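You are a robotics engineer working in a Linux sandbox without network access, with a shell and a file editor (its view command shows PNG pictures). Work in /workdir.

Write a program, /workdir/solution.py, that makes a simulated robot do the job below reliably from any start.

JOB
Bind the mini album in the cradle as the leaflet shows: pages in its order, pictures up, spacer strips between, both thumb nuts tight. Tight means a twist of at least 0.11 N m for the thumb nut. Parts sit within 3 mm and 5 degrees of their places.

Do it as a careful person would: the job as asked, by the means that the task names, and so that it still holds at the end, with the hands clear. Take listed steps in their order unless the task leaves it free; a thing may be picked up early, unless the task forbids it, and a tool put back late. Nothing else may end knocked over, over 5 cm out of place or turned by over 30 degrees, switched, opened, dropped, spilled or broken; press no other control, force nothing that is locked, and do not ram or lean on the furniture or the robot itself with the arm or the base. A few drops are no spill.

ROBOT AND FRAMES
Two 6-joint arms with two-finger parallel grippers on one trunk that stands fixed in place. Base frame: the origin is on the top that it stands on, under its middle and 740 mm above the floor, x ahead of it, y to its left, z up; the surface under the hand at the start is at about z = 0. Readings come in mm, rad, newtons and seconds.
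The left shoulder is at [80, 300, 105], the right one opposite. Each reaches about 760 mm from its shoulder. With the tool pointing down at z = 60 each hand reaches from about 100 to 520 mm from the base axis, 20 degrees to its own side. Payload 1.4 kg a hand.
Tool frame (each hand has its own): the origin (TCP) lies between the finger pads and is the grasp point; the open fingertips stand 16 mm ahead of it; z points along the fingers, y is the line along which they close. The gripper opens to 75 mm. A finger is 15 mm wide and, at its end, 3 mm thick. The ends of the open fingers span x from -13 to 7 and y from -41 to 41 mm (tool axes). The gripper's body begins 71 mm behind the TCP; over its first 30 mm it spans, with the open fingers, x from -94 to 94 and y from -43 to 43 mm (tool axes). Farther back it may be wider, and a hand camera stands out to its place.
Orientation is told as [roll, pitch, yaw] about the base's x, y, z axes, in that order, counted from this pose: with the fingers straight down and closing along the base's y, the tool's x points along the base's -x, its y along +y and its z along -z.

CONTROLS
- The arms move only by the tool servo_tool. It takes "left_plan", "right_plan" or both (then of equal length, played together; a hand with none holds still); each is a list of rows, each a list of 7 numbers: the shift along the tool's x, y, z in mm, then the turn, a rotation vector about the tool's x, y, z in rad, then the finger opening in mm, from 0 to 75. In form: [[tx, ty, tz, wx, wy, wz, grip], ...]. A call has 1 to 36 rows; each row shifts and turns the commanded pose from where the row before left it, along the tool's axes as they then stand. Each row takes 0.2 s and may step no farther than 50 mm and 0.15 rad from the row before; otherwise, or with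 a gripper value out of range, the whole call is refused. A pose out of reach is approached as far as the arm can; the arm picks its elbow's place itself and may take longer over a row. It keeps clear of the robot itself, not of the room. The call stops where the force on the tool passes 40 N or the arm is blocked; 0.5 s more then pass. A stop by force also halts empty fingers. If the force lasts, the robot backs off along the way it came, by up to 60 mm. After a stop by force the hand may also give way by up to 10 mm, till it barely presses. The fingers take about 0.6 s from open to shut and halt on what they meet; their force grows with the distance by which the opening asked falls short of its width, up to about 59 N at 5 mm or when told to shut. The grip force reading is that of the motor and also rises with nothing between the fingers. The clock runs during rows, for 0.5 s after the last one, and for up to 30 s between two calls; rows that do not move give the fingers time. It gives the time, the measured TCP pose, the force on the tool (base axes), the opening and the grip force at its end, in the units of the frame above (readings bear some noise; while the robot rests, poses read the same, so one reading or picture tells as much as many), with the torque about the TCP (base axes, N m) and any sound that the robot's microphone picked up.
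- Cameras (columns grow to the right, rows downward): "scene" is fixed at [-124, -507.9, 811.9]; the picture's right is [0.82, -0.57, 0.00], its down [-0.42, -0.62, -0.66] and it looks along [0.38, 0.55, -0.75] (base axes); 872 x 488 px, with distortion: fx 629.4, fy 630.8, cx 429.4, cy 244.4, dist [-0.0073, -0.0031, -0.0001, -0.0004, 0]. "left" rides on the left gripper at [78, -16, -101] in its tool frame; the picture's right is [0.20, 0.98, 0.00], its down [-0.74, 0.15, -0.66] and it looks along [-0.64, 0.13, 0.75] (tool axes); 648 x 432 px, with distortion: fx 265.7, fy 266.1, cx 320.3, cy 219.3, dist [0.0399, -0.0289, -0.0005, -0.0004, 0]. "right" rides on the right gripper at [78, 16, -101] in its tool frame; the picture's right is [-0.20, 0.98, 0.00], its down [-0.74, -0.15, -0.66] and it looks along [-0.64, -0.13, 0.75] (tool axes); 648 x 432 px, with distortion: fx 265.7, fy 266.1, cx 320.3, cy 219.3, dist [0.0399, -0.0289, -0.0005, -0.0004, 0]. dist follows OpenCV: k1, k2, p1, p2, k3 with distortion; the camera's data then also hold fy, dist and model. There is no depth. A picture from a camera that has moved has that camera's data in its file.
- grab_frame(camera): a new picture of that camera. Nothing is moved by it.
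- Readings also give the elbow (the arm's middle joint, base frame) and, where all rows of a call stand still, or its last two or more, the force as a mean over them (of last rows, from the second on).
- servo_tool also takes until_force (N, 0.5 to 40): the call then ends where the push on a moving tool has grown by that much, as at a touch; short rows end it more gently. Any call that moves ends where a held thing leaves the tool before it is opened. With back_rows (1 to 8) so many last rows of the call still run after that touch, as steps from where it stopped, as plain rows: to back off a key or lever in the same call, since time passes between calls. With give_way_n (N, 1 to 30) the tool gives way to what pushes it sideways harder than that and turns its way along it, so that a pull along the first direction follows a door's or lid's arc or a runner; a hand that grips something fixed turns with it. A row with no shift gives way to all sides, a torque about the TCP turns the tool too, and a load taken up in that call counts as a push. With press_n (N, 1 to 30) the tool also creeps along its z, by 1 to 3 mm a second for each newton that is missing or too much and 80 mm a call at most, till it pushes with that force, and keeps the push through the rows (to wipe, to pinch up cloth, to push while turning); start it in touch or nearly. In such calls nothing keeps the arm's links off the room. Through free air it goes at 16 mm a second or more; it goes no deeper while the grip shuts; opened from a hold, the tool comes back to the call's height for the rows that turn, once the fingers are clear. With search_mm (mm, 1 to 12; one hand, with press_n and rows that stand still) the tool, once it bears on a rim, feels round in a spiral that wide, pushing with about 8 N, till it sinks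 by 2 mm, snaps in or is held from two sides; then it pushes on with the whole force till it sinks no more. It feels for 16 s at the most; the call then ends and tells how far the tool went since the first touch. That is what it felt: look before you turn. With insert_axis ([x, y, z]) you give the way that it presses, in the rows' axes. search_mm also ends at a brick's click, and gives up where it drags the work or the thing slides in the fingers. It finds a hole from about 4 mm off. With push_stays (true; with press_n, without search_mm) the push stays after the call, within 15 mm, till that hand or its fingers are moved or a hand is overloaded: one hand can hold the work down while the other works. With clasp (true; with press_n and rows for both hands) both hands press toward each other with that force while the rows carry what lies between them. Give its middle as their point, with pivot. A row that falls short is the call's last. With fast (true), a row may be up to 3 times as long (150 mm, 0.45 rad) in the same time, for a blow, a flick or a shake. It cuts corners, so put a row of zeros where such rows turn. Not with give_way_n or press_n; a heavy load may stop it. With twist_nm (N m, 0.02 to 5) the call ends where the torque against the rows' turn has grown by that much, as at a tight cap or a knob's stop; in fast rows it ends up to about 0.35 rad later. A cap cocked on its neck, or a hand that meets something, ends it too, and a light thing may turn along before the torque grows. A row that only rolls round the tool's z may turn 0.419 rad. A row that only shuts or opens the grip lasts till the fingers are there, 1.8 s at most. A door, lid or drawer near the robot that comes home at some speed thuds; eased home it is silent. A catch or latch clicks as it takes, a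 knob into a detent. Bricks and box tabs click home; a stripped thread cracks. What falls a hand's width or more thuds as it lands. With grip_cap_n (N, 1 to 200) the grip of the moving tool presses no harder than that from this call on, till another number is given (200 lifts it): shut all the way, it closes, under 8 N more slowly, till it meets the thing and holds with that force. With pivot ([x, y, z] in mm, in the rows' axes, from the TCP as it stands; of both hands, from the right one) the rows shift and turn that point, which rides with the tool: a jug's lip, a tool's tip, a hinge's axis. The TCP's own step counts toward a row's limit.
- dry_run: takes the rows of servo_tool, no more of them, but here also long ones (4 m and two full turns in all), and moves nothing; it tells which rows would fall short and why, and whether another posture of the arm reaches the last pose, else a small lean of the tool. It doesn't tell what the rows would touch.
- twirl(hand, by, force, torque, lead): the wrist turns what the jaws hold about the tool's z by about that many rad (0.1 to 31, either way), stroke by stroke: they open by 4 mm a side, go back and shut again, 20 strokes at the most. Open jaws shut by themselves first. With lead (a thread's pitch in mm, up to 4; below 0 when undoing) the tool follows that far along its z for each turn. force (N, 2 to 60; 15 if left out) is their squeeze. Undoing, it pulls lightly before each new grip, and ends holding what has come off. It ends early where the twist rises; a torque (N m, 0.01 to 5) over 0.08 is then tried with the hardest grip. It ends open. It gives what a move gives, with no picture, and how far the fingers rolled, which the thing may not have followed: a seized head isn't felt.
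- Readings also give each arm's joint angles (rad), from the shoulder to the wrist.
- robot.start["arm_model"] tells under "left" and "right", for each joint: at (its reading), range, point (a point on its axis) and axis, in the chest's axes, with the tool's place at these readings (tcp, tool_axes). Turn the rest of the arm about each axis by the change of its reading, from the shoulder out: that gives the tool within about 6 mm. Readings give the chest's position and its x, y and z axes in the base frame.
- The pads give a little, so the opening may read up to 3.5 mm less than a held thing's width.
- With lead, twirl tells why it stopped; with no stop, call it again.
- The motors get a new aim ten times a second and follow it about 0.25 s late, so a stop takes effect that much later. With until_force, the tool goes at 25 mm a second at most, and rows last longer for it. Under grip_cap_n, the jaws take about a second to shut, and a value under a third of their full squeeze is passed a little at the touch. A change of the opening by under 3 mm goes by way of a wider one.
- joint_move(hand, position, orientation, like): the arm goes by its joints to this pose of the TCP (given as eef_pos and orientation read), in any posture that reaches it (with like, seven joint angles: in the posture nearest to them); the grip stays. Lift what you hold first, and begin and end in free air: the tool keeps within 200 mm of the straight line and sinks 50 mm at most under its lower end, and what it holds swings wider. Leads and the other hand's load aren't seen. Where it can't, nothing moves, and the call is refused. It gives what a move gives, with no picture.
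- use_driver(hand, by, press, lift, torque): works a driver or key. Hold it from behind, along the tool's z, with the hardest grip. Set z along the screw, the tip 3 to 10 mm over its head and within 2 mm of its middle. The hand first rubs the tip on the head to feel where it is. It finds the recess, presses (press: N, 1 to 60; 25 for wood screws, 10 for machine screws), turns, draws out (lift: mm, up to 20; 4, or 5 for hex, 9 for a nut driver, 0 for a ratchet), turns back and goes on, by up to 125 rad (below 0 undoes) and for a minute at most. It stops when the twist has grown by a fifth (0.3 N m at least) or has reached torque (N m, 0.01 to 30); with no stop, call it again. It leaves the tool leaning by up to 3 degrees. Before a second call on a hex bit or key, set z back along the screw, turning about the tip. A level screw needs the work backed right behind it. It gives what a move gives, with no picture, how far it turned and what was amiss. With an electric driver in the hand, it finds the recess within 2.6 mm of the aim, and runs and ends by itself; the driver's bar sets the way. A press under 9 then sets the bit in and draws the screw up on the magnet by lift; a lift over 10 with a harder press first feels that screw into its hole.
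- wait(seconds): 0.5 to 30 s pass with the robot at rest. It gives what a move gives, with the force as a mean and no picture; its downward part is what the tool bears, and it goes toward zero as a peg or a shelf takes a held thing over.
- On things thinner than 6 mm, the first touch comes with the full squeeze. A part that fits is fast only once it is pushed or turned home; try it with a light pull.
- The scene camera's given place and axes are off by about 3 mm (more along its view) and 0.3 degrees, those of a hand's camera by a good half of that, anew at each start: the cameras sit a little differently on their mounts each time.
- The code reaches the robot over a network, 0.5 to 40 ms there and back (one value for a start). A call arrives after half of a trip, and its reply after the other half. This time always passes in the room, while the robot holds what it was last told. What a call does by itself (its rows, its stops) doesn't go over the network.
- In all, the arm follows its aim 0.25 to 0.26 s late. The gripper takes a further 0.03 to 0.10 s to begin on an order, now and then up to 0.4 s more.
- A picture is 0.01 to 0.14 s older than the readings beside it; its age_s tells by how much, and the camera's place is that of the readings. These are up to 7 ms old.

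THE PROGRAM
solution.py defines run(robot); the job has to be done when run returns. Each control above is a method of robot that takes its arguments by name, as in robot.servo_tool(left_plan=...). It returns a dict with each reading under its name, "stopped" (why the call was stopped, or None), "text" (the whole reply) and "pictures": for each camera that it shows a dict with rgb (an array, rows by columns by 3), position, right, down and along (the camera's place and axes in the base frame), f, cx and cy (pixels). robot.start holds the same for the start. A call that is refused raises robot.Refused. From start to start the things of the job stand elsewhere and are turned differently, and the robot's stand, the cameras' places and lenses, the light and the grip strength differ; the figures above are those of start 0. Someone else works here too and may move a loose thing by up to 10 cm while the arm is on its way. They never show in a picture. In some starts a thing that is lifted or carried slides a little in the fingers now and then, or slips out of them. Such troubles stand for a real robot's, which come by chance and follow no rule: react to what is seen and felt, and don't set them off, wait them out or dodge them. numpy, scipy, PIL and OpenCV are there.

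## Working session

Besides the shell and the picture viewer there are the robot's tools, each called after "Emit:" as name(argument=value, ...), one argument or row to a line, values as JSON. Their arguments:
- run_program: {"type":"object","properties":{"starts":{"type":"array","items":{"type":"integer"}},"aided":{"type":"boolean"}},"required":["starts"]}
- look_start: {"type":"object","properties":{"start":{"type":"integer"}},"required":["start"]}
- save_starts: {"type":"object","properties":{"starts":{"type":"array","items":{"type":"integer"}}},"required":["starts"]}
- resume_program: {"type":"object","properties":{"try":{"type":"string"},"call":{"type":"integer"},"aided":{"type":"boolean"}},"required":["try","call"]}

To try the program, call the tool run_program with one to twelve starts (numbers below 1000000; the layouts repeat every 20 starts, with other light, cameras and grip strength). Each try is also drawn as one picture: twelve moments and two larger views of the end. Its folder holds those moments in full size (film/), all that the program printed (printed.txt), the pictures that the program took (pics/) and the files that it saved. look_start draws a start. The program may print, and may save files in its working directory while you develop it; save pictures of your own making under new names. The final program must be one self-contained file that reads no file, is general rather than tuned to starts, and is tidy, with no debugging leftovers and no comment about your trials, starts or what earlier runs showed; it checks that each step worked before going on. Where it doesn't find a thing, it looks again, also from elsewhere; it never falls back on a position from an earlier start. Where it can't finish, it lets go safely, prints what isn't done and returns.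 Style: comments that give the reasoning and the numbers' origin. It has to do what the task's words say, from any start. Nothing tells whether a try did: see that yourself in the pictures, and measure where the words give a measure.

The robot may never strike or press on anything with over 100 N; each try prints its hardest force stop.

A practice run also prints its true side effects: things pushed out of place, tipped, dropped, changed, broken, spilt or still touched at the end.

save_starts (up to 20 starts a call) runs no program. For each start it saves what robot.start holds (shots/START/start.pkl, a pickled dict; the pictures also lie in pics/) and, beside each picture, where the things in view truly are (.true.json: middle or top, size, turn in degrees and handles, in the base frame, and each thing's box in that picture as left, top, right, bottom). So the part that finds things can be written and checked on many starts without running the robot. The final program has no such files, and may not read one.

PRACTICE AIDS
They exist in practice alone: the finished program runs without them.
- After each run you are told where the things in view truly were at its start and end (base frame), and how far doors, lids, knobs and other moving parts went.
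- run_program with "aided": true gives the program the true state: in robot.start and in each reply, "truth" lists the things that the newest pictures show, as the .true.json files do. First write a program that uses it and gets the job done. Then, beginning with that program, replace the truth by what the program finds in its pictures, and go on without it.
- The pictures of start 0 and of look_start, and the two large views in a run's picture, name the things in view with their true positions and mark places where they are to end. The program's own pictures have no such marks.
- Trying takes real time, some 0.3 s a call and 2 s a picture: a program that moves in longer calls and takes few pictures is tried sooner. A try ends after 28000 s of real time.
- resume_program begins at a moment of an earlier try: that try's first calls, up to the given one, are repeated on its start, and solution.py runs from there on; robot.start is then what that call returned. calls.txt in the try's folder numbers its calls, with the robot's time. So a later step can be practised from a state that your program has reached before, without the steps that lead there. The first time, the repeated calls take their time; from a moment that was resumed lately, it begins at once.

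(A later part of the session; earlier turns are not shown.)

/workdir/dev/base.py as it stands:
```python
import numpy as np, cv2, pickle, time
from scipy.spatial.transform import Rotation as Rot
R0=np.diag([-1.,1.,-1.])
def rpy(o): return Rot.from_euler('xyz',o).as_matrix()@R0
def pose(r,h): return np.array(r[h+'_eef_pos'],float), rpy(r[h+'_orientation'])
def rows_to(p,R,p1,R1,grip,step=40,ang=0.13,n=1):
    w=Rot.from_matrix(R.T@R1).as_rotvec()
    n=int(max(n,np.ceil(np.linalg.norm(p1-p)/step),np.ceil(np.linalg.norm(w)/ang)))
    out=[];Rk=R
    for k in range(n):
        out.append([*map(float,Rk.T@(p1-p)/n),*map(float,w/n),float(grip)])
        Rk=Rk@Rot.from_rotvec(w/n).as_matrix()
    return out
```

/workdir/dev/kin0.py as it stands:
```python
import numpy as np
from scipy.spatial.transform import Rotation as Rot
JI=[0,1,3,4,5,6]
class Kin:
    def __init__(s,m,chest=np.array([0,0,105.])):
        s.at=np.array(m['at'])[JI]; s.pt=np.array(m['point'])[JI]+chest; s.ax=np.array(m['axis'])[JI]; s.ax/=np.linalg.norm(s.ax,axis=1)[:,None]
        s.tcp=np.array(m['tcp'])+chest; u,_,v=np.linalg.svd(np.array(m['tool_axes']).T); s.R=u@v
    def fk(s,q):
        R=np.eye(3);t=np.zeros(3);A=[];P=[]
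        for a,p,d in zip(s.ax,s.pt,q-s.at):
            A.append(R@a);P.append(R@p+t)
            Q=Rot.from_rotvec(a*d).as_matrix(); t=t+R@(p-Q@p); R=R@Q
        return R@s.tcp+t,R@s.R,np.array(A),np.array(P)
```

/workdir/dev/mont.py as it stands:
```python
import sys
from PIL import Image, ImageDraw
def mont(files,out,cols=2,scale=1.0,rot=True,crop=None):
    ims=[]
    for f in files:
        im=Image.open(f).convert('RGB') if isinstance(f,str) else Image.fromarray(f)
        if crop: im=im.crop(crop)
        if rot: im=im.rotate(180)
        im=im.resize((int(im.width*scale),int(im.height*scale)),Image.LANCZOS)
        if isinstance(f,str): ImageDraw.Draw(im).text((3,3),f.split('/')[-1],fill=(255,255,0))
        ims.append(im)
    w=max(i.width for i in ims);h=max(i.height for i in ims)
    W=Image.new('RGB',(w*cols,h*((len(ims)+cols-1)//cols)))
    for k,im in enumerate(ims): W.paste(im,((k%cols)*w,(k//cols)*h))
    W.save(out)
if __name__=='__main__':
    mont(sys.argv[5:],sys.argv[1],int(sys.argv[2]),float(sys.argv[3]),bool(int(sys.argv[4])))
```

View /tmp/a.png

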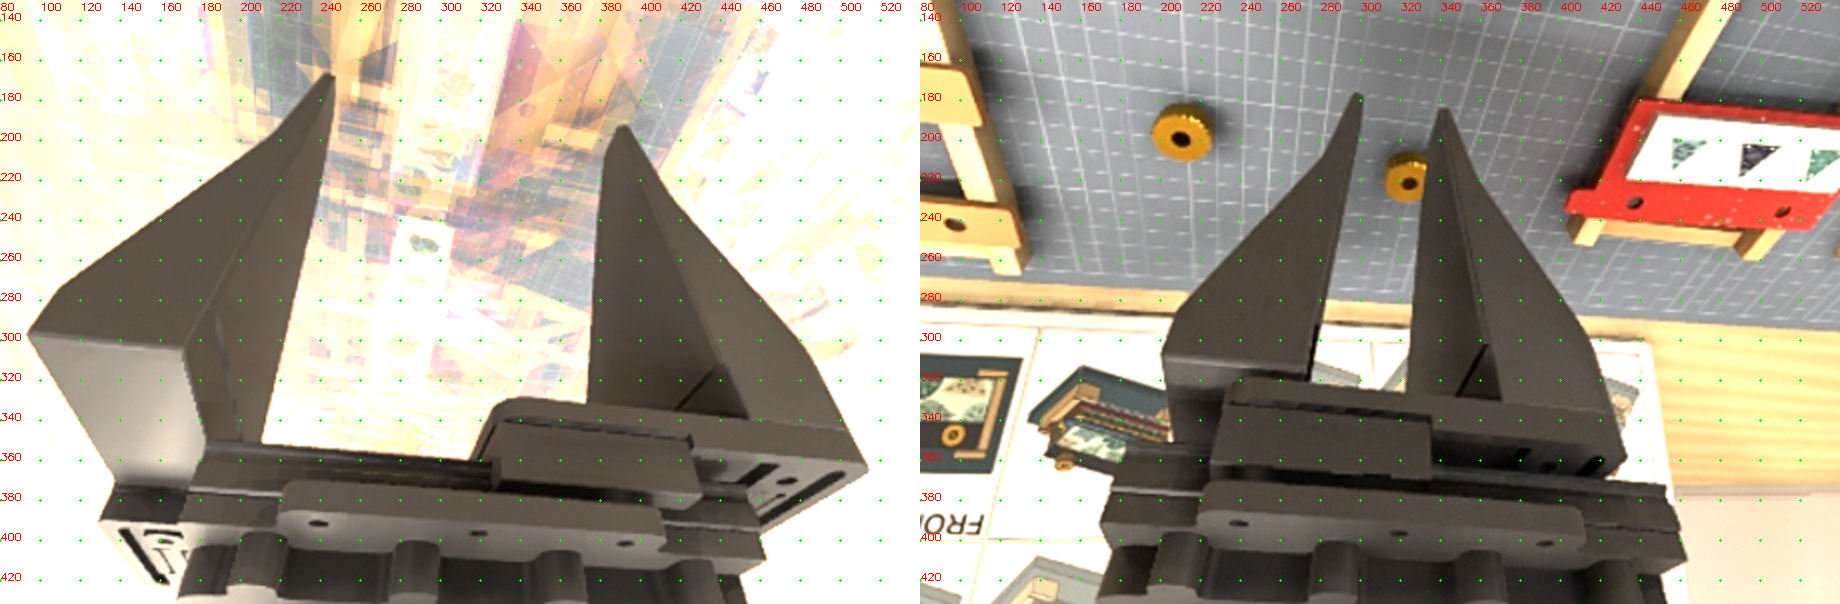

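```bash
cd /workdir; cat >> dev/kin0.py <<'EOF'
    def ik(s,p,R,q):
        q=q.copy()
        for _ in range(20):
            p0,R0,A,P=s.fk(q)
            e=np.r_[p-p0,Rot.from_matrix(R@R0.T).as_rotvec()]
            q+=np.linalg.solve(np.r_[np.cross(A,p0-P).T,A.T],e)
        return q
EOF
cat > /tmp/t.py <<'EOF'
import sys,pickle; sys.path.insert(0,'dev')
from kin0 import *; from base import *
np.set_printoptions(precision=1,suppress=True,linewidth=200,formatter={'float':lambda x:'%6.1f'%x})
for s,hh in((0,'left'),(18,'right')):
    am,log=pickle.load(open(f'runs/004_start{s}/log.pkl','rb')); K=Kin(am[hh]); qp=None
    for h,r,g,tag,pc,o in log:
        if h!=hh or tag in('side','grip','yaw'): continue
        q=np.array(r[h+'_joint angles'])[JI]; c=K.ik(pc,rpy(o),q)
        if qp is not None and (s==18 or tag!='rot'): print(tag[:2],'dc',np.clip(c-cp,-.099,.099)*1e3,'dq',np.clip(q-qp,-.099,.099)*1e3,'c-q',(c-q)*1e3)
        qp,cp=q,c
EOF
python3 /tmp/t.py | cut -c1-150
```

```text
lo dc [  -0.0   27.6   99.0  -99.0    0.0   -0.0] dq [   2.0   19.0   99.0  -99.0    2.0    0.0] c-q [   0.4    6.0    3.5   -7.9    1.8   -1.4]
hi dc [  31.4  -99.0   99.0   99.0   -0.0   31.4] dq [  28.0  -99.0   99.0   99.0   -2.0   23.0] c-q [   3.8   -0.2    1.0   -1.2    3.8    7.0]
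lo dc [  -0.0   17.2   99.0  -99.0    0.0   -0.0] dq [   0.0   15.0   99.0  -99.0    0.0    0.0] c-q [   3.8    2.0    1.6   -3.0    3.8    7.0]
hi dc [  99.0   99.0  -99.0   81.0   -0.0   99.0] dq [  99.0   99.0  -99.0   70.0    0.0   99.0] c-q [  -0.8    0.3   -6.8    8.0    3.8    0.5]
lo dc [   0.0   27.3   99.0  -99.0    0.0    0.0] dq [   4.0   28.0   99.0  -99.0    0.0    1.0] c-q [  -4.8   -0.4    1.1   -1.2    3.8   -0.5]
hi dc [ -99.0   99.0  -99.0   99.0    0.0  -99.0] dq [ -99.0   99.0  -99.0   99.0    6.0  -99.0] c-q [  -5.9    2.6   -1.6    4.6   -2.2   -9.7]
lo dc [   0.0   24.4   99.0  -99.0    0.0    0.0] dq [  -2.0   23.0   99.0  -99.0    0.0    1.0] c-q [  -3.9    4.0    1.9   -4.3   -2.2  -10.7]
hi dc [  99.0   99.0  -99.0   99.0   -0.0   99.0] dq [  99.0   99.0  -99.0   99.0   -4.0   99.0] c-q [  -1.3    1.2   -4.7    6.0    1.8    1.9]
lo dc [  -0.0    3.0   99.0  -99.0    0.0   -0.0] dq [   0.0    6.0   99.0  -99.0    0.0    2.0] c-q [  -1.3   -1.8    5.4   -4.1    1.8   -0.1]
hi dc [  99.0  -99.0   99.0   46.3   -0.0   99.0] dq [  99.0  -99.0   99.0   45.0   -2.0   99.0] c-q [  -1.5   -8.0    8.3   -2.7    3.8    1.8]
lo dc [  -0.0   10.9   96.5  -99.0    0.0   -0.0] dq [   0.0    3.0   99.0  -99.0    0.0    2.0] c-q [  -1.5   -0.1    5.9   -7.2    3.8   -0.2]
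sm dc [  -2.4    1.8   -2.5    0.7    0.0   -2.4] dq [  -2.0    4.0   -3.0    0.0    0.0    0.0] c-q [  -1.9   -2.3    6.4   -6.5    3.8   -2.7]
sm dc [  -2.4    1.8   -2.5    0.7    0.0   -2.4] dq [  -3.0    1.0    1.0   -2.0    0.0   -2.0] c-q [  -1.3   -1.5    2.9   -3.8    3.8   -3.1]
sm dc [  -2.4    1.8   -2.5    0.7    0.0   -2.4] dq [  -2.0    0.0   -3.0    2.0    2.0    0.0] c-q [  -1.7    0.3    3.4   -5.1    1.8   -5.5]
sm dc [   2.4   -1.8    2.5   -0.7   -0.0    2.4] dq [   0.0    0.0    0.0   -2.0    0.0    0.0] c-q [   0.7   -1.5    5.9   -3.8    1.8   -3.1]
sm dc [   2.4   -1.8    2.5   -0.7   -0.0    2.4] dq [   4.0    0.0    0.0    2.0    0.0    2.0] c-q [  -0.9   -3.3    8.4   -6.5    1.8   -2.7]
sm dc [   2.4   -1.8    2.5   -0.7   -0.0    2.4] dq [   3.0    0.0    5.0   -2.0    0.0    0.0] c-q [  -1.5   -5.1    5.9   -5.2    1.8   -0.2]
sm dc [  -1.3   -3.4    4.7   -1.3    0.0   -1.3] dq [  -2.0   -1.0    5.0   -1.0    0.0    0.0] c-q [  -0.7   -7.5    5.6   -5.5    1.8   -1.5]
sm dc [  -1.3   -3.4    4.7   -1.3    0.0   -1.3] dq [   0.0   -4.0    4.0    0.0    0.0    0.0] c-q [  -2.0   -6.9    6.2   -6.8    1.8   -2.8]
sm dc [  -1.3   -3.4    4.7   -1.3    0.0   -1.3] dq [  -1.0   -5.0    8.0   -4.0    0.0    0.0] c-q [  -2.3   -5.3    2.9   -4.1    1.8   -4.1]
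sm dc [   1.3    3.4   -4.7    1.3   -0.0    1.3] dq [   0.0    2.0   -3.0    0.0    0.0    0.0] c-q [  -1.0   -3.9    1.2   -2.8    1.8   -2.8]
sm dc [   1.3    3.4   -4.7    1.3   -0.0    1.3] dq [   0.0    0.0   -7.0    2.0    0.0    0.0] c-q [   0.3   -0.5    3.6   -3.5    1.8   -1.5]
sm dc [   1.3    3.4   -4.7    1.3   -0.0    1.3] dq [   1.0    3.0   -5.0    0.0    0.0    0.0] c-q [   0.5   -0.1    3.9   -2.2    1.8   -0.2]
sm dc [   0.0   -0.6   -3.2    3.8    0.0    0.0] dq [   0.0    0.0   -2.0    2.0    0.0    0.0] c-q [   0.5   -0.7    2.7   -0.4    1.8   -0.2]
sm dc [   0.0   -0.6   -3.2    3.8   -0.0    0.0] dq [   0.0    0.0   -5.0    3.0    0.0    0.0] c-q [   0.5   -1.3    4.4    0.4    1.8   -0.2]
sm dc [   0.0   -0.6   -3.2    3.8    0.0   -0.0] dq [   0.0    0.0   -4.0    5.0    0.0    0.0] c-q [   0.5   -1.8    5.2   -0.8    1.8   -0.2]
sm dc [   0.0    0.6    3.2   -3.8    0.0    0.0] dq [   0.0    0.0    2.0   -1.0    0.0    0.0] c-q [   0.5   -1.3    6.4   -3.6    1.8   -0.2]
sm dc [   0.0    0.6    3.2   -3.8    0.0   -0.0] dq [   0.0    0.0    4.0    0.0    0.0    0.0] c-q [   0.5   -0.7    5.7   -7.4    1.8   -0.2]
sm dc [  -0.0    0.6    3.2   -3.8   -0.0   -0.0] dq [   2.0    0.0    1.0   -4.0    0.0    0.0] c-q [  -1.5   -0.1    7.9   -7.2    1.8   -0.2]
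lo dc [  -0.0   27.4   99.0  -99.0    0.0   -0.0] dq [   0.0   19.0   99.0  -99.0    0.0    0.0] c-q [  -3.8    1.4    4.2   -8.1   -2.1   -8.5]
hi dc [  99.0  -99.0   99.0   99.0    0.0   99.0] dq [  99.0  -99.0   99.0   99.0   -4.0   99.0] c-q [  -2.5   -6.3    4.2    2.7    1.9    0.7]
hi dc [  99.0   99.0  -99.0  -67.5   -0.0   99.0] dq [  99.0   99.0  -99.0  -62.0   -5.0   99.0] c-q [  -0.3   -2.5    2.9   -2.8    6.9    3.0]
lo dc [   0.0   27.3   99.0  -99.0    0.0    0.0] dq [   0.0   34.0   99.0  -99.0   -2.0    1.0] c-q [  -0.3   -9.2    3.6    4.2    8.9    2.0]
hi dc [ -99.0   99.0  -99.0   99.0    0.0  -99.0] dq [ -99.0   99.0  -99.0   99.0    5.0  -99.0] c-q [   3.2    0.4    6.2   -7.1    3.9   -4.6]
lo dc [  -0.0   25.8   99.0  -99.0    0.0   -0.0] dq [   2.0   24.0   99.0  -99.0    0.0    1.0] c-q [   1.2    2.2    7.8  -10.5    3.9   -5.6]
hi dc [ -99.0   99.0  -99.0   99.0    0.0  -99.0] dq [ -99.0   99.0  -99.0   99.0    2.0  -99.0] c-q [   4.3    9.6   -1.6   -8.5    1.9   -0.5]
lo dc [   0.0   15.2   99.0  -99.0    0.0    0.0] dq [   1.0   21.0   99.0  -99.0    2.0    2.0] c-q [   3.3    3.8    9.3  -15.6   -0.1   -2.5]
hi dc [  99.0   99.0  -99.0   99.0   -0.0   99.0] dq [  99.0   99.0  -99.0   99.0   -5.0   99.0] c-q [  -1.8    7.2   -1.5   -7.1    4.9    1.4]
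lo dc [  -0.0   -9.1   99.0  -99.0    0.0    0.0] dq [  -1.0   -7.0   99.0  -99.0    0.0    2.0] c-q [  -0.8    5.1   -5.5   -3.0    4.9   -0.6]
hi dc [  99.0  -99.0   99.0   52.4   -0.0   99.0] dq [  99.0  -99.0   99.0   47.0   -2.0   99.0] c-q [  -0.2    2.8   -8.6    2.3    6.9    3.1]
lo dc [   0.0    4.0   99.0  -99.0    0.0    0.0] dq [   2.0   -2.0   99.0  -99.0    0.0    2.0] c-q [  -2.2    8.8   -3.6   -5.7    6.9    1.1]
sm dc [  -2.3    1.8   -2.7    0.9    0.0   -2.3] dq [  -3.0    5.0   -5.0    2.0    0.0    0.0] c-q [  -1.4    5.6   -1.2   -6.8    6.9   -1.2]
sm dc [  -2.2    1.8   -2.7    0.9    0.0   -2.2] dq [  -2.0    2.0    0.0   -2.0    0.0    0.0] c-q [  -1.7    5.3   -3.9   -3.8    6.9   -3.4]
sm dc [  -2.2    1.8   -2.7    0.9    0.0   -2.2] dq [  -2.0    3.0   -2.0    2.0    0.0   -2.0] c-q [  -1.9    4.1   -4.7   -4.9    6.9   -3.6]
sm dc [   2.2   -1.8    2.7   -0.9   -0.0    2.2] dq [   0.0    0.0   -4.0    0.0    0.0    2.0] c-q [   0.3    2.3    2.1   -5.8    6.9   -3.4]
sm dc [   2.2   -1.8    2.7   -0.9   -0.0    2.2] dq [   4.0   -1.0    6.0   -2.0    0.0    0.0] c-q [  -1.4    1.6   -1.2   -4.8    6.9   -1.2]
sm dc [   2.3   -1.8    2.7   -0.9   -0.0    2.3] dq [   1.0    0.0    0.0    0.0    0.0    0.0] c-q [  -0.2   -0.2    1.4   -5.7    6.9    1.1]
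sm dc [   1.1    3.8   -5.7    2.0   -0.0    1.1] dq [   0.0    0.0   -2.0    0.0    0.0    0.0] c-q [   0.9    3.6   -2.3   -3.7    6.9    2.2]
sm dc [   1.0    3.8   -5.8    2.0   -0.0    1.0] dq [   2.0    3.0   -5.0    2.0    0.0    0.0] c-q [  -0.1    4.3   -3.0   -3.7    6.9    3.2]
sm dc [   1.0    3.8   -5.8    2.0   -0.0    1.0] dq [   2.0    5.0  -11.0    1.0    0.0    2.0] c-q [  -1.0    3.1    2.2   -2.7    6.9    2.2]
sm dc [  -1.0   -3.8    5.8   -2.0    0.0   -1.0] dq [   0.0    0.0    0.0    0.0    0.0    0.0] c-q [  -2.1   -0.7    8.0   -4.7    6.9    1.2]
sm dc [  -1.0   -3.8    5.8   -2.0    0.0   -1.0] dq [  -2.0    0.0    0.0    0.0    0.0    0.0] c-q [  -1.1   -4.4   13.7   -6.7    6.9    0.2]
sm dc [  -1.1   -3.8    5.7   -2.0    0.0   -1.1] dq [  -2.0   -3.0    9.0    0.0    0.0    0.0] c-q [  -0.2   -5.2   10.4   -8.7    6.9   -0.9]
sm dc [   0.0   -0.4   -3.4    3.8    0.0   -0.0] dq [   0.0    0.0    0.0    0.0    0.0    0.0] c-q [  -0.2   -5.6    7.0   -4.9    6.9   -0.9]
sm dc [   0.0   -0.3   -3.5    3.8    0.0    0.0] dq [   0.0    0.0   -2.0    2.0    0.0    0.0] c-q [  -0.2   -5.9    5.5   -3.1    6.9   -0.9]
sm dc [   0.0   -0.3   -3.5    3.8    0.0    0.0] dq [  -1.0    2.0   -5.0    4.0    0.0   -2.0] c-q [   0.8   -8.2    7.1   -3.3    6.9    1.1]
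sm dc [  -0.0    0.3    3.5   -3.8    0.0   -0.0] dq [   1.0   -2.0    0.0    0.0    0.0    2.0] c-q [  -0.2   -5.9   10.5   -7.1    6.9   -0.9]
sm dc [   0.0    0.3    3.5   -3.8    0.0    0.0] dq [   0.0   -2.0    9.0   -2.0    0.0    0.0] c-q [  -0.2   -3.6    5.0   -8.9    6.9   -0.9]
sm dc [  -0.0    0.4    3.4   -3.8    0.0    0.0] dq [   0.0   -2.0    5.0   -4.0    0.0    0.0] c-q [  -0.2   -1.2    3.4   -8.7    6.9   -0.9]
ro dc [  -7.5    8.6  -12.9   12.9  -18.1   -7.6] dq [  -7.0    4.0   -9.0    7.0  -11.0   -6.0] c-q [  -0.7    3.4   -0.5   -2.7   -0.2   -2.5]
ro dc [  -7.4    8.8  -13.1   13.1  -17.9   -7.7] dq [  -5.0    9.0  -10.0    6.0  -14.0   -1.0] c-q [  -3.1    3.2   -3.5    4.4   -4.1   -9.1]
ro dc [   7.4   -8.8   13.1  -13.1   17.9    7.7] dq [   4.0   -2.0    5.0   -2.0   11.0   -2.0] c-q [   0.3   -3.6    4.5   -6.7    2.8    0.5]
ro dc [   7.5   -8.6   12.9  -12.9   18.1    7.6] dq [   7.0   -4.0    7.0   -9.0   14.0    3.0] c-q [   0.8   -8.2   10.4  -10.7    6.9    5.1]
ro dc [   3.5   18.5  -24.6   24.2    8.4    3.5] dq [   5.0    9.0  -18.0   16.0   10.0    6.0] c-q [  -0.7    1.3    3.9   -2.5    5.3    2.6]
ro dc [   3.4   18.7  -24.8   24.3    8.3    3.6] dq [   3.0   19.0  -24.0   23.0    9.0    5.0] c-q [  -0.3    1.0    3.1   -1.1    4.6    1.3]
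ro dc [  -3.4  -18.7   24.8  -24.3   -8.3   -3.6] dq [   0.0  -12.0   21.0  -18.0   -2.0    2.0] c-q [  -3.7   -5.7    6.9   -7.5   -1.7   -4.4]
ro dc [  -3.5  -18.5   24.6  -24.2   -8.4   -3.5] dq [  -7.0  -16.0   19.0  -21.0   -5.0   -2.0] c-q [  -0.2   -8.2   12.4  -10.7   -5.1   -5.9]
ro dc [   2.0   -1.6    2.4   -0.8    0.0  -18.0] dq [   0.0   -5.0    9.0   -3.0   -3.0  -16.0] c-q [   1.8   -4.8    5.8   -8.5   -2.1   -7.9]
ro dc [   2.0   -1.6    2.5   -0.8    0.0  -18.0] dq [   6.0   -9.0   12.0   -9.0    0.0  -21.0] c-q [  -2.2    2.6   -3.7   -0.3   -2.1   -5.0]
ro dc [  -2.0    1.6   -2.5    0.8   -0.0   18.0] dq [  -2.0    4.0   -7.0    3.0    0.0    7.0] c-q [  -2.2    0.2    0.8   -2.5   -2.1    6.1]
ro dc [  -2.0    1.6   -2.4    0.8   -0.0   18.0] dq [  -2.0    0.0   -5.0    0.0    0.0   23.0] c-q [  -2.2    1.8    3.4   -1.7   -2.1    1.1]
```

```bash
mkdir -p /workdir/src; cd /workdir; cat > src/10_geometry.py <<'EOF'
# ---------------------------------------------------------------------------
# Poses (4 x 4 matrices, mm and rad)
# ---------------------------------------------------------------------------

UP = np.array([0.0, 0.0, 1.0])


def frame(rotation=np.eye(3), origin=(0.0, 0.0, 0.0)):
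    pose = np.eye(4)
    pose[:3, :3], pose[:3, 3] = rotation, origin
    return pose


def turn(vector):
    return Rotation.from_rotvec(vector).as_matrix()


def turn_vector(rotation):
    return Rotation.from_matrix(rotation).as_rotvec()


def shift(x=0.0, y=0.0, z=0.0):
    return frame(origin=(x, y, z))


def level(x, y, z, yaw):
    """The pose of something that lies flat."""
    return frame(turn(UP * yaw), (x, y, z))


def inverse(pose):
    return frame(pose[:3, :3].T, -pose[:3, :3].T @ pose[:3, 3])


def carry(pose, points):
    return np.asarray(points, float) @ pose[:3, :3].T + pose[:3, 3]


def yaw_of(pose):
    return np.arctan2(pose[1, 0], pose[0, 0])


def tilt_of(pose):
    return np.arccos(np.clip(pose[2, 2], -1, 1))


def wrap(angle, period=2 * np.pi):
    return (angle + period / 2) % period - period / 2


def unit(vectors):
    return vectors / np.maximum(np.linalg.norm(vectors, axis=-1, keepdims=True), 1e-12)


def difference(a, b):
    """Shift and turn (base axes) that lead from pose a to pose b."""
    return np.r_[b[:3, 3] - a[:3, 3], turn_vector(b[:3, :3] @ a[:3, :3].T)]


def moved(pose, change):
    """The counterpart of difference()."""
    return frame(turn(change[3:]) @ pose[:3, :3], pose[:3, 3] + change[:3])


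def nearest_rotation(matrix):
    u, _, v = np.linalg.svd(matrix)
    return u @ v
EOF
cat > src/20_view.py <<'EOF'
# ---------------------------------------------------------------------------
# Pictures
# ---------------------------------------------------------------------------

class View:
    """One picture with its lens and with the best known pose of its camera."""

    def __init__(self, picture):
        self.rgb = np.asarray(picture["rgb"], np.float32)
        self.soft = cv2.GaussianBlur(self.rgb, (0, 0), 0.6)
        self.size = np.array(self.rgb.shape[1::-1])
        self.focal = np.array([picture["f"], picture.get("fy", picture["f"])], float)
        self.centre = np.array([picture["cx"], picture["cy"]], float)
        self.dist = np.array(picture.get("dist", np.zeros(5)), float)
        axes = np.array([picture["right"], picture["down"], picture["along"]], float).T
        self.told = frame(nearest_rotation(axes), picture["position"])
        self.pose = self.told.copy()
        self.free = np.ones(self.rgb.shape[:2], np.uint8)  # 0 where the robot hides the room
        self.mat_colour = None

    @property
    def eye(self):
        return self.pose[:3, 3]

    def pixels(self, points):
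        """Where points appear; far outside the picture if the lens cannot see them."""
        local = (np.asarray(points, float) - self.eye) @ self.pose[:3, :3]
        depth = np.maximum(local[..., 2], 1e-3)
        x, y = local[..., 0] / depth, local[..., 1] / depth
        r2 = x * x + y * y
        k1, k2, p1, p2, k3 = self.dist
        gain = 1 + r2 * (k1 + r2 * (k2 + r2 * k3))
        uv = np.stack([x * gain + 2 * p1 * x * y + p2 * (r2 + 2 * x * x),
                       y * gain + p1 * (r2 + 2 * y * y) + 2 * p2 * x * y], -1)
        # Beyond 55 degrees off the axis the lens polynomial folds back on itself.
        return np.where((r2 < 2.0)[..., None], uv * self.focal + self.centre, -1000.0)

    def rays(self, uv):
        """Lines of sight of pixels, in the camera's axes."""
        lens = np.array([[self.focal[0], 0, self.centre[0]], [0, self.focal[1], self.centre[1]], [0, 0, 1]])
        flat = cv2.undistortPointsIter(np.asarray(uv, float).reshape(-1, 1, 2), lens, self.dist,
                                       None, None, (3, 30, 1e-6)).reshape(-1, 2)
        return np.c_[flat, np.ones(len(flat))]

    def shows(self, uv, margin=0):
        inside = np.all((uv >= margin) & (uv <= self.size - 1 - margin), axis=-1)
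        at = np.clip(np.round(uv).astype(int), 0, self.size - 1)
        return inside & (self.free[at[..., 1], at[..., 0]] > 0)

    def colours(self, uv):
        """Colours at a two-dimensional array of pixel places."""
        return cv2.remap(self.soft, uv.astype(np.float32), None, cv2.INTER_CUBIC,
                         borderMode=cv2.BORDER_REPLICATE)
EOF
cat > src/40_edges.py <<'EOF'
# ---------------------------------------------------------------------------
# Fitting a thing's edges to pictures
# ---------------------------------------------------------------------------
# An edge sample is one row: point (3), tangent (3), outward direction (3),
# polarity (+1 brighter outside, -1 darker outside, 0 either) and weight.

def segment(a, b, outward, polarity=0, weight=1.0, count=None):
    a, b = np.array(a, float), np.array(b, float)
    count = count or max(2, int(np.linalg.norm(b - a) / 2.5))
    points = a + (b - a) * ((np.arange(count) + 0.5) / count)[:, None]
    return np.c_[points, np.tile(np.r_[unit(b - a), outward, polarity, weight], (count, 1))]


def circle(x, y, z, radius, polarity=0, weight=1.0, count=20):
    angle = np.arange(count) * 2 * np.pi / count
    out = np.c_[np.cos(angle), np.sin(angle), np.zeros(count)]
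    return np.c_[out * radius + (x, y, z), np.cross(UP, out), out, np.tile((polarity, weight), (count, 1))]


def rectangle(x0, x1, y0, y1, z, polarity=0, weight=1.0, corner=2.5):
    """The four sides, without the rounded corners."""
    return np.vstack([segment((x0 + corner, y0, z), (x1 - corner, y0, z), (0, -1, 0), polarity, weight),
                      segment((x0 + corner, y1, z), (x1 - corner, y1, z), (0, 1, 0), polarity, weight),
                      segment((x0, y0 + corner, z), (x0, y1 - corner, z), (-1, 0, 0), polarity, weight),
                      segment((x1, y0 + corner, z), (x1, y1 - corner, z), (1, 0, 0), polarity, weight)])


def cylinder_sides(x, y, z0, z1, radius, eye, weight=1.0, count=None):
    """The two outlines of an upright cylinder as seen from the eye."""
    toward = np.array([eye[0] - x, eye[1] - y, 0.0])
    graze = np.arccos(min(radius / np.linalg.norm(toward), 1.0))
    rows = []
    for side in (-1, 1):
        out = turn(UP * side * graze) @ unit(toward)
        rows.append(segment(out * radius + (x, y, z0), out * radius + (x, y, z1), out, 0, weight, count))
    return np.vstack(rows)


def hidden(points, eye, boxes):
    """Which points lie behind any of the boxes (pose, low corner, high corner)."""
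    result = np.zeros(len(points), bool)
    for pose, low, high in boxes:
        back = inverse(pose)
        start, way = carry(back, points), carry(back, eye) - carry(back, points)
        way = np.where(np.abs(way) < 1e-9, 1e-9, way)
        a, b = (np.array(low) - start) / way, (np.array(high) - start) / way
        enter, leave = np.minimum(a, b).max(1), np.maximum(a, b).min(1)
        result |= (leave > np.maximum(enter, 0.002)) & (enter < 1)
    return result


def find_edges(view, rows, pose, reach):
    """Look across each sample for the nearest clear edge, within reach pixels.

    Gives the rows in view, their pixel normals, the found pixels and the edges' steepness.
    """
    points = carry(pose, rows[:, :3])
    uv = view.pixels(points)
    along = unit(view.pixels(points + 0.1 * rows[:, 3:6] @ pose[:3, :3].T) - uv)
    normal = np.c_[-along[:, 1], along[:, 0]]
    outward = view.pixels(points + 0.1 * rows[:, 6:9] @ pose[:3, :3].T) - uv
    normal *= np.where((normal * outward).sum(1) < 0, -1, 1)[:, None]
    keep = view.shows(uv, 4) & view.shows(uv + 2 * normal) & view.shows(uv - 2 * normal)
    rows, uv, normal = rows[keep], uv[keep], normal[keep]
    if not len(rows):
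        return rows, normal, uv, np.zeros(0)
    steps = np.arange(-reach - 1, reach + 1.01, 0.5)
    profile = view.colours(uv[:, None] + steps[:, None] * normal[:, None])
    slope = profile[:, 2:] - profile[:, :-2]
    steep = np.sqrt((slope ** 2).mean(2))
    steep[slope.sum(2) * rows[:, 9:10] < 0] = 0
    steps = steps[1:-1]
    peak = (steep[:, 1:-1] >= steep[:, :-2]) & (steep[:, 1:-1] > steep[:, 2:])
    merit = np.sqrt(steep[:, 1:-1]) * peak * np.exp(-0.5 * (steps[1:-1] / (0.7 * reach)) ** 2)
    best, index = merit.argmax(1) + 1, np.arange(len(rows))
    before, top, after = (steep[index, best + k] for k in (-1, 0, 1))
    offset = steps[best] + 0.25 * (before - after) / np.minimum(before - 2 * top + after, -1e-6)
    found = merit.max(1) > 0
    return rows, normal, uv + np.where(found, offset, 0)[:, None] * normal, top * found


Fit = namedtuple("Fit", "pose share count")  # share: of the samples in view, those that met an edge


def fit(edges, views, guess, leeway, boxes=(), reaches=(6, 4, 3, 2, 2)):
    """Move a thing from the guess until its edges, edges(eye), lie on those of the pictures.

    leeway: how far the guess may be off along and about the thing's own axes (6 numbers).
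    """
    pose, leeway = guess.copy(), np.asarray(leeway, float)
    share = count = 0
    for reach in reaches:
        matches = []
        for view in views:
            rows = edges(carry(inverse(pose), view.eye))
            rows = rows[~hidden(carry(pose, rows[:, :3]), view.eye, boxes)]
            match = find_edges(view, rows, pose, reach)
            if len(match[0]):
                matches.append((view, *match))
        if not matches:
            return Fit(pose, 0.0, 0)
        for scale in np.array([0.6, 0.4, 0.25]) * reach:
            off = inverse(guess) @ pose
            normal_matrix = np.diag(1 / leeway ** 2)
            gradient = np.r_[off[:3, 3], turn_vector(off[:3, :3])] / leeway ** 2
            met = count = 0
            for view, rows, normal, found, steep in matches:
                points = carry(pose, rows[:, :3])
                uv = view.pixels(points)
                error = ((uv - found) * normal).sum(1)
                slope = np.stack([((view.pixels(points + 0.05 * axis) - uv) * normal).sum(1) / 0.05
                                  for axis in pose[:3, :3].T], 1).clip(-20, 20)
                jacobian = np.c_[slope, np.cross(rows[:, :3], slope)]
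                # An edge of 8 grey levels a pixel is found about as well as any; neighbouring
                # samples share their errors, so each counts as good to only about a pixel.
                weight = rows[:, 10] * np.minimum(steep / 8, 1) ** 2 / (1 + (error / scale) ** 2) ** 2
                normal_matrix += (jacobian * weight[:, None]).T @ jacobian
                gradient += jacobian.T @ (weight * error)
                met += np.sum((np.abs(error) < 0.9) & (steep > 2.0))
                count += len(rows)
            step = -np.linalg.solve(normal_matrix, gradient)
            pose = pose @ frame(turn(step[3:]), step[:3])
            share = met / count
    return Fit(pose, share, count)
EOF
cat > src/00_head.py <<'EOF'
"""Bind the mini album."""
from collections import namedtuple

import cv2
import numpy as np
from scipy import ndimage
from scipy.spatial.transform import Rotation
EOF
cat > dev/lib.py <<'EOF'
import glob,pickle,sys
for _f in sorted(glob.glob('/workdir/src/[0-9]*.py')): exec(compile(open(_f).read(),_f,'exec'))
from mont import mont
np.set_printoptions(precision=2,suppress=True,linewidth=200)
def calviews(s):
    am,log=pickle.load(open(f'/workdir/runs/004_start{s}/log.pkl','rb')); _,loc=pickle.load(open(f'/workdir/dev/loc{s}.pkl','rb'))
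    out={}
    for k,h,tag,r,p0,R0,p,R,i in loc:
        if tag in('small','rot'): continue
        c=View(log[k][2]['pictures'][h]); c.pose=frame(R,p); c.r=r; c.h=h; c.tag=tag; out[k]=c
    return out
def overlay(view,items,sc=4,pad=12,gain=1.3,rot=True,box=None):
    """items: (rows,pose)"""
    uvs=[view.pixels(carry(T,r[:,:3])) for r,T in items]
    a=np.vstack(uvs); a=a[np.all((a>0)&(a<view.size),1)]
    lo=np.maximum(a.min(0)-pad,0).astype(int); hi=np.minimum(a.max(0)+pad,view.size).astype(int)
    if box: lo,hi=np.array(box[:2]),np.array(box[2:])
    im=cv2.resize(np.clip(view.rgb[lo[1]:hi[1],lo[0]:hi[0]]*gain,0,255).astype(np.uint8),None,fx=sc,fy=sc,interpolation=cv2.INTER_CUBIC)
    for k,uv in enumerate(uvs):
        for p in uv[view.shows(uv)]: cv2.circle(im,tuple(np.round(((p-lo+.5)*sc-.5)*16).astype(int)),14,[(0,255,0),(255,0,255),(0,255,255)][k%3],-1,cv2.LINE_AA,4)
    return im[::-1,::-1].copy() if rot else im
EOF
cat > /tmp/t.py <<'EOF'
import sys; sys.path.insert(0,'dev')
from lib import *
from scipy.optimize import least_squares
def geofit(build,x0,views,names):
    x=np.array(x0,float)
    for reach in(3,2,2,2):
        M=[]
        for v in views:
            rows=build(x,v.eye); rows=np.c_[rows,np.arange(len(rows))]
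            r,n,f,s=find_edges(v,rows,np.eye(4),reach); ok=s>4
            M.append((v,r[ok,11].astype(int),n[ok],f[ok]))
        def res(x): return np.concatenate([((v.pixels(build(x,v.eye)[i,:3])-f)*n).sum(1) for v,i,n,f in M if len(i)]+[(x-x0)*.01])
        o=least_squares(res,x,loss='cauchy',f_scale=.3); x=o.x
    print(' '.join('%s=%.2f'%(n,v) for n,v in zip(names.split(),x)),'mad %.2f'%np.median(abs(o.fun)),len(o.fun)); return x
def place(rows,x,z):
    T=level(x[0],x[1],z,np.radians(x[2])); r=rows.copy(); r[:,:3]=carry(T,r[:,:3]); r[:,3:6]=r[:,3:6]@T[:3,:3].T; r[:,6:9]=r[:,6:9]@T[:3,:3].T; return r
def rect(x0,x1,y0,y1,z,pol=0):
    c=2.5
    return np.vstack([segment((x0+c,y0,z),(x1-c,y0,z),(0,-1,0),pol,1,30),segment((x0+c,y1,z),(x1-c,y1,z),(0,1,0),pol,1,30),segment((x0,y0+c,z),(x0,y1-c,z),(-1,0,0),pol,1,12),segment((x1,y0+c,z),(x1,y1-c,z),(1,0,0),pol,1,12)])
def near(V,x,y,d=170): return [v for v in V.values() if np.hypot(*(v.eye[:2]-(x,y)))<d]
if __name__=='__main__':
  for s in(0,18):
    V=calviews(s)
    for x,y,a in((225,185.5,-93),(335,185.5,-87),(335,335.5,-91),(225,335.5,-89)):
        geofit(lambda x,e:place(np.vstack([rect(-x[3],x[3],-x[4],x[4],x[5]),circle(-x[6],x[7],x[8],x[9],1),circle(x[6],x[7],x[8],x[9],1),rect(x[10],x[11],x[12],x[13],x[14],-1)]),x,20),
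          [x,y,a,55,29,2,35,19,2,3.5,-47,47,-24.8,3.8,6],near(V,x,y),'x y a L W t hx hy hz hr px0 px1 py0 py1 pz')
    for x,y,a in((236,-145,-92),(290,-145,-90)):
        geofit(lambda x,e:place(np.vstack([rect(-x[3],x[3],-x[4],x[4],x[5]),circle(-x[6],x[7],x[8],x[9],1),circle(x[6],x[7],x[8],x[9],1)]),x,20),
          [x,y,a,55,10,4,35,0,4,3.5],near(V,x,y),'x y a L W t hx hy hz hr')
    geofit(lambda x,e:place(np.vstack([rect(-x[3],x[3],-x[4],x[4],x[5]),rect(x[6],x[7],x[8],x[9],x[10],-1)]),x,20),
          [225,-295,-90,57,30,3,-47,47,-24.8,3.8,7],near(V,225,-295,220),'x y a L W t px0 px1 py0 py1 pz')
    geofit(lambda x,e:place(np.vstack([rect(-x[3],x[3],-x[4],x[4],x[5]),segment((-54,x[6],x[5]),(54,x[6],x[5]),(0,1,0),-1,1,30),circle(-x[7],x[8],x[5],x[9]),circle(x[7],x[8],x[5],x[9])]),x,20),
          [335,-295,-92,57,30,3,8,35,19,3.5],near(V,335,-295,220),'x y a L W t band hx hy hr')
EOF
cp /tmp/t.py dev/geo.py; python3 dev/geo.py
```

```text
x=225.22 y=185.25 a=-92.99 L=55.08 W=29.10 t=2.43 hx=34.95 hy=19.03 hz=2.57 hr=3.41 px0=-47.03 px1=47.06 py0=-25.01 py1=4.07 pz=6.06 mad 0.15 1765
x=335.22 y=185.28 a=-87.00 L=55.09 W=29.12 t=2.39 hx=35.02 hy=19.01 hz=2.43 hr=3.40 px0=-47.08 px1=47.06 py0=-25.17 py1=4.04 pz=6.09 mad 0.13 1402
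x=335.20 y=335.33 a=-91.02 L=55.05 W=29.09 t=2.50 hx=34.98 hy=18.97 hz=2.59 hr=3.38 px0=-46.92 px1=47.00 py0=-25.06 py1=4.00 pz=6.10 mad 0.11 905
x=225.27 y=335.16 a=-89.01 L=55.14 W=28.97 t=2.08 hx=35.00 hy=18.91 hz=2.36 hr=3.40 px0=-47.06 px1=47.00 py0=-25.08 py1=4.02 pz=6.04 mad 0.12 799
x=236.18 y=-144.78 a=-92.05 L=54.97 W=10.07 t=3.98 hx=34.98 hy=-0.01 hz=4.02 hr=3.44 mad 0.10 640
x=290.17 y=-144.76 a=-90.07 L=54.99 W=10.07 t=3.99 hx=34.99 hy=-0.00 hz=4.00 hr=3.44 mad 0.11 876
x=225.27 y=-294.97 a=-90.03 L=56.92 W=29.96 t=3.14 px0=-47.31 px1=47.01 py0=-25.13 py1=4.08 pz=6.60 mad 0.11 456
x=335.15 y=-294.75 a=-92.06 L=56.98 W=29.99 t=3.06 band=8.09 hx=35.09 hy=18.88 hr=3.48 mad 0.13 440
x=225.27 y=185.22 a=-92.98 L=55.00 W=29.07 t=2.46 hx=34.92 hy=18.99 hz=2.59 hr=3.44 px0=-46.91 px1=47.05 py0=-25.02 py1=4.07 pz=6.03 mad 0.13 1311
x=335.34 y=185.26 a=-87.02 L=55.07 W=29.14 t=2.28 hx=34.99 hy=18.94 hz=2.48 hr=3.42 px0=-47.01 px1=47.07 py0=-25.16 py1=4.01 pz=6.07 mad 0.12 1226
x=335.22 y=335.21 a=-91.02 L=55.16 W=29.12 t=2.35 hx=35.02 hy=19.02 hz=2.42 hr=3.36 px0=-47.00 px1=47.18 py0=-25.07 py1=4.06 pz=5.97 mad 0.11 829
x=225.30 y=335.13 a=-89.01 L=55.07 W=28.96 t=2.03 hx=34.97 hy=18.91 hz=2.39 hr=3.39 px0=-47.03 px1=47.10 py0=-25.14 py1=3.99 pz=5.97 mad 0.10 727
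x=236.19 y=-144.75 a=-92.02 L=54.98 W=10.10 t=3.91 hx=35.01 hy=-0.01 hz=3.93 hr=3.41 mad 0.11 683
x=290.21 y=-144.76 a=-90.07 L=54.98 W=10.11 t=3.92 hx=34.98 hy=-0.02 hz=3.97 hr=3.39 mad 0.11 1006
x=225.23 y=-294.89 a=-90.01 L=57.01 W=29.96 t=2.84 px0=-47.29 px1=47.01 py0=-25.10 py1=4.14 pz=6.60 mad 0.10 437
x=335.13 y=-294.68 a=-92.04 L=57.04 W=30.02 t=2.92 band=8.18 hx=35.02 hy=19.17 hr=3.51 mad 0.14 449
```

```bash
cd /workdir; cat > /tmp/t.py <<'EOF'
import sys; sys.path.insert(0,'dev')
from geo import *
ims=[]
for s in(0,18):
    V=calviews(s)
    def cr(x,e):
        xi,xo,yo,yi,zs,xe,ze,zl=x[3:11]; R=[]
        ey=carry(inverse(level(x[0],x[1],0,np.radians(x[2]))),e)
        for sx in(-1,1):
            for sy in(-1,1):
                R+=[segment((sx*(xi+1),sy*yo,zs),(sx*(xo-1),sy*yo,zs),(0,sy,0),-1,1,8),segment((sx*(xi+1),sy*yi,zs),(sx*(xo-1),sy*yi,zs),(0,-sy,0),-1,1,8),
                    segment((sx*xi,sy*(yi+1),zs),(sx*xi,sy*(yo-1),zs),(-sx,0,0),-1,1,3),segment((sx*xo,sy*(yi+1),zs),(sx*xo,sy*(yo-1),zs),(sx,0,0),-1,1,3)]
            R+=[segment((sx*xo,-28,ze),(sx*xo,28,ze),(sx,0,0),-1,1,20),segment((sx*xe,-28,ze),(sx*xe,28,ze),(-sx,0,0),-1,1,20),segment((sx*xi,-26,zl),(sx*xi,26,zl),(-sx,0,0),-1,1,20)]
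        return place(np.vstack(R),x,0)
    vs=[V[k] for k in(10,11,42,43,44,45,46,61,62,93,94,95,96,97)]
    x=geofit(cr,[230,20,-90,40,66,38,31.5,38,58,36,33],vs,'x y a xi xo yo yi zs xe ze zl')
    if s==0: ims+=[overlay(V[k],[(cr(x,V[k].eye),np.eye(4))],3) for k in(43,46)]
    def base(x,e): return place(rect(-x[3],x[3],-x[4],x[4],x[5]),x,0)
    geofit(base,[230,20,-90,75,50,17],vs,'x y a L W z')
    def post(x,e):
        return np.vstack([cylinder_sides(x[2*k],x[2*k+1],35,58,x[4],e,1,12) for k in(0,1)])
    vs=near(V,225,-295,220)
    x=geofit(post,[244.2,-259.9,244.2,-329.9,3],vs,'x y x y r')
    ims+=[overlay(V[k],[(np.vstack([circle(x[2*j],x[2*j+1],64,3,count=12)]),np.eye(4))],10,pad=14,gain=1) for k,j in((52,0),(52,1))]
    def nut(x,e): return np.vstack([circle(x[0],x[1],x[2],x[3],count=30),circle(x[0],x[1],x[2],x[4],1)])
    vs=[V[k] for k in(8,9,59,60,47,98)]
    x=geofit(nut,[360,55,20,10,3],vs,'x y z R r')
    ims+=[overlay(V[k],[(nut(x,0)[::2],np.eye(4))],7,gain=1.3) for k in(9,)]
mont(ims[:2],'/tmp/a.png',2,rot=False);mont(ims[2:],'/tmp/b.png',3,rot=False)
EOF
python3 /tmp/t.py
```

```text
x=230.19 y=20.27 a=-90.01 xi=40.06 xo=65.97 yo=37.96 yi=32.06 zs=37.40 xe=57.94 ze=36.87 zl=31.57 mad 0.15 2565
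x=230.53 y=20.36 a=-89.95 L=74.91 W=49.68 z=18.73 mad 0.39 777
x=244.20 y=-259.82 x=243.91 y=-329.61 r=2.84 mad 0.25 148
x=360.32 y=55.26 z=19.65 R=9.72 r=3.15 mad 0.25 297
x=230.24 y=20.22 a=-90.01 xi=40.05 xo=65.92 yo=37.98 yi=32.06 zs=37.35 xe=58.01 ze=36.87 zl=31.54 mad 0.16 2494
x=230.66 y=20.26 a=-89.95 L=75.01 W=49.77 z=18.23 mad 0.35 721
x=244.18 y=-259.87 x=244.15 y=-329.68 r=2.83 mad 0.25 147
x=360.31 y=55.16 z=19.78 R=9.57 r=3.06 mad 0.18 240
```

View /tmp/a.png

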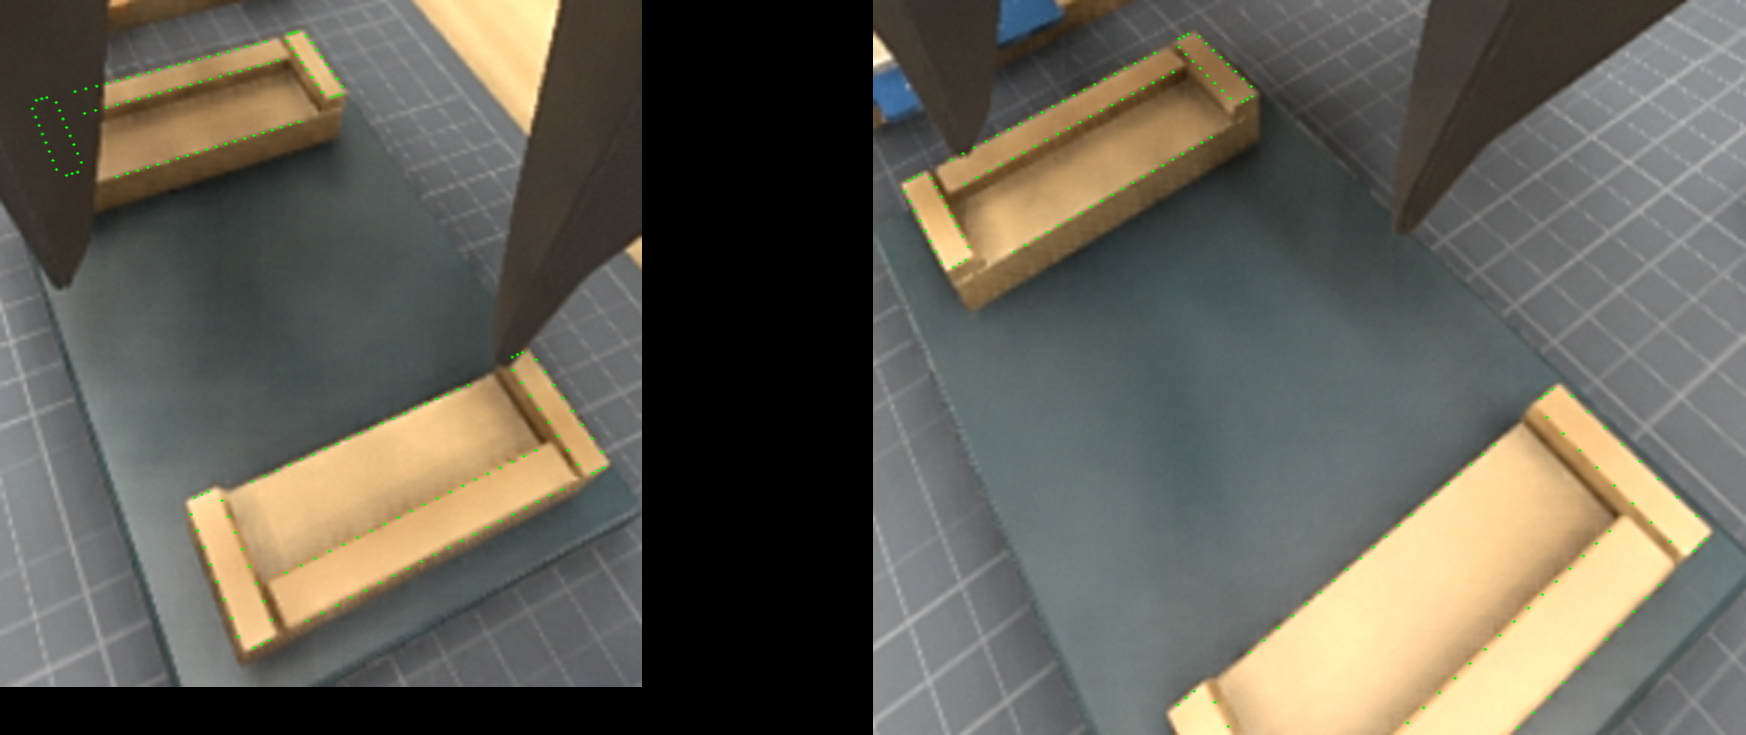

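View /tmp/b.png

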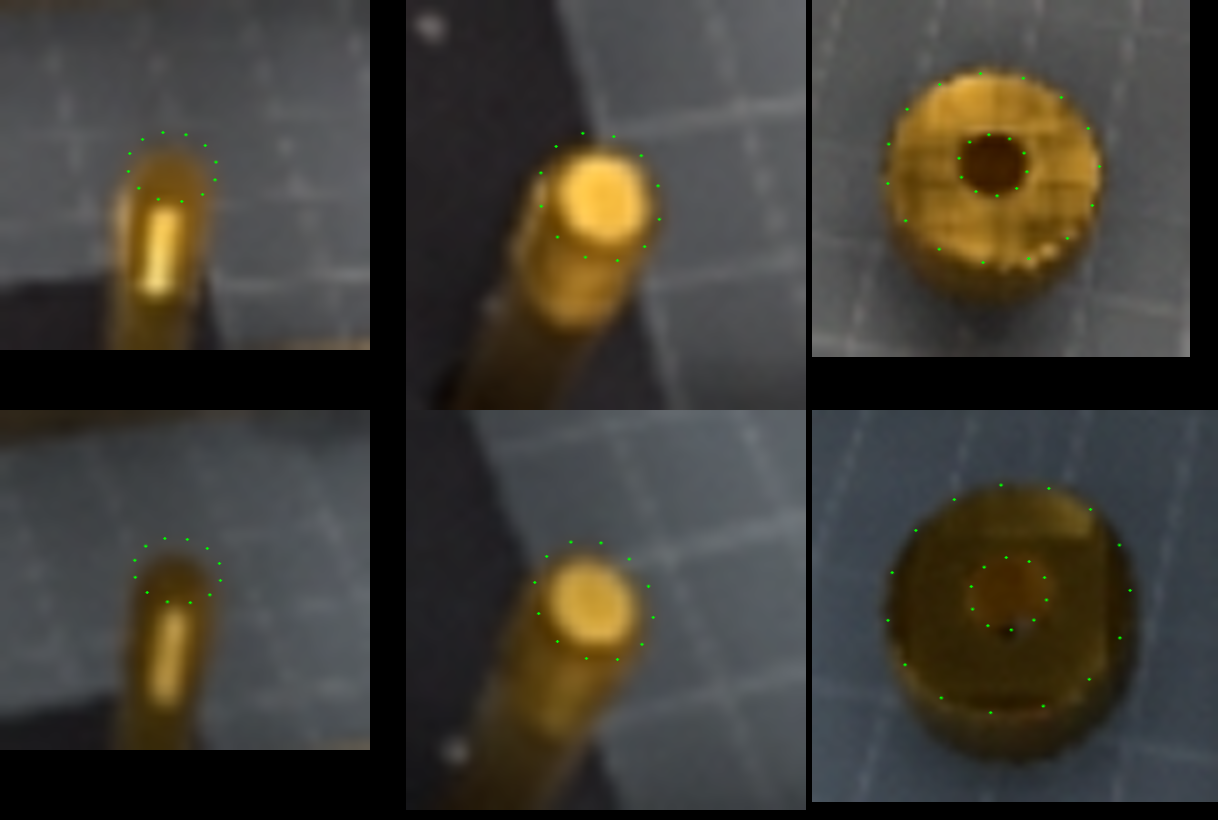

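```bash
cd /workdir; cat > dev/fing.py <<'EOF'
import sys; sys.path.insert(0,'/workdir/dev')
from lib import *
from base import pose as rpose
from scipy.optimize import least_squares
from scipy.sparse import lil_matrix
def toolview(v,r,h,d=(0,0,0)):
    p,R=rpose(r,h); v.pose=inverse(frame(R,p))@v.told; v.pose[:3,3]+=d; v.h=h; v.g=r[h+'_opening']/2; return v
V=calviews(0)
a=toolview(V[47],V[47].r,'left',(2.27,.32,0)); a.g=37.5
def tri(u1,u2,s):
    d1,d2=(a.rays([u])[0]@a.pose[:3,:3].T for u in(u1,u2))
    o1=a.eye-(0,s*37.5,0);o2=a.eye-(0,s*10.05,0)
    t=np.linalg.lstsq(np.c_[d1,-d2],o2-o1,rcond=None)[0]; return o1+d1*t[0]
def on(u,s,y):
    d=a.rays([u])[0]@a.pose[:3,:3].T; o=a.eye-(0,s*37.5,0); return o+d*(y-o[1])/d[1]
for n,u1,u2,s in(('Atip',(246,167),(299,177),-1),('Aknee',(214,199),(282,209),-1),('Abul',(109,275),(207,286),-1),('Acor',(93,297),(201,307),-1),('Ain',(171,303),(276,313),-1),
  ('Btip',(391,193),(342,185),1),('Bknee',(419,231),(359,222),1),('Bbul',(480,298),(410,289),1),('Brack',(513,363),(433,358),1),('Bin',(381,210),(337,200),1),('rack',(335,329),(238,318),1)):
    print(n,tri(u1,u2,s))
print('Afar',on((210,350),-1,0),on((243,200),-1,0),on((247,172),-1,0),'Bfar',on((373,328),1,0),on((381,210),1,0),on((388,194),1,0))
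EOF
python3 dev/fing.py
```

```text
Atip [ 3.23 -0.62 18.79]
Aknee [  6.93  -6.47 -14.92]
Abul [  4.05 -24.99 -53.23]
Acor [  5.67 -24.   -61.47]
Ain [  9.73  -3.16 -63.12]
Btip [ 4.51  2.29 16.62]
Bknee [  8.82   6.52 -16.73]
Bbul [  6.36  22.76 -46.38]
Brack [  3.81  25.31 -67.76]
Bin [-11.53   3.45  21.61]
rack [  7.38 -33.27 -64.61]
Afar [-46.88   0.   -51.46] [-11.3    0.     9.87] [ 0.52  0.   18.54] Bfar [-42.4    0.   -36.31] [-5.95  0.   14.03] [ 4.9   0.   14.53]
```

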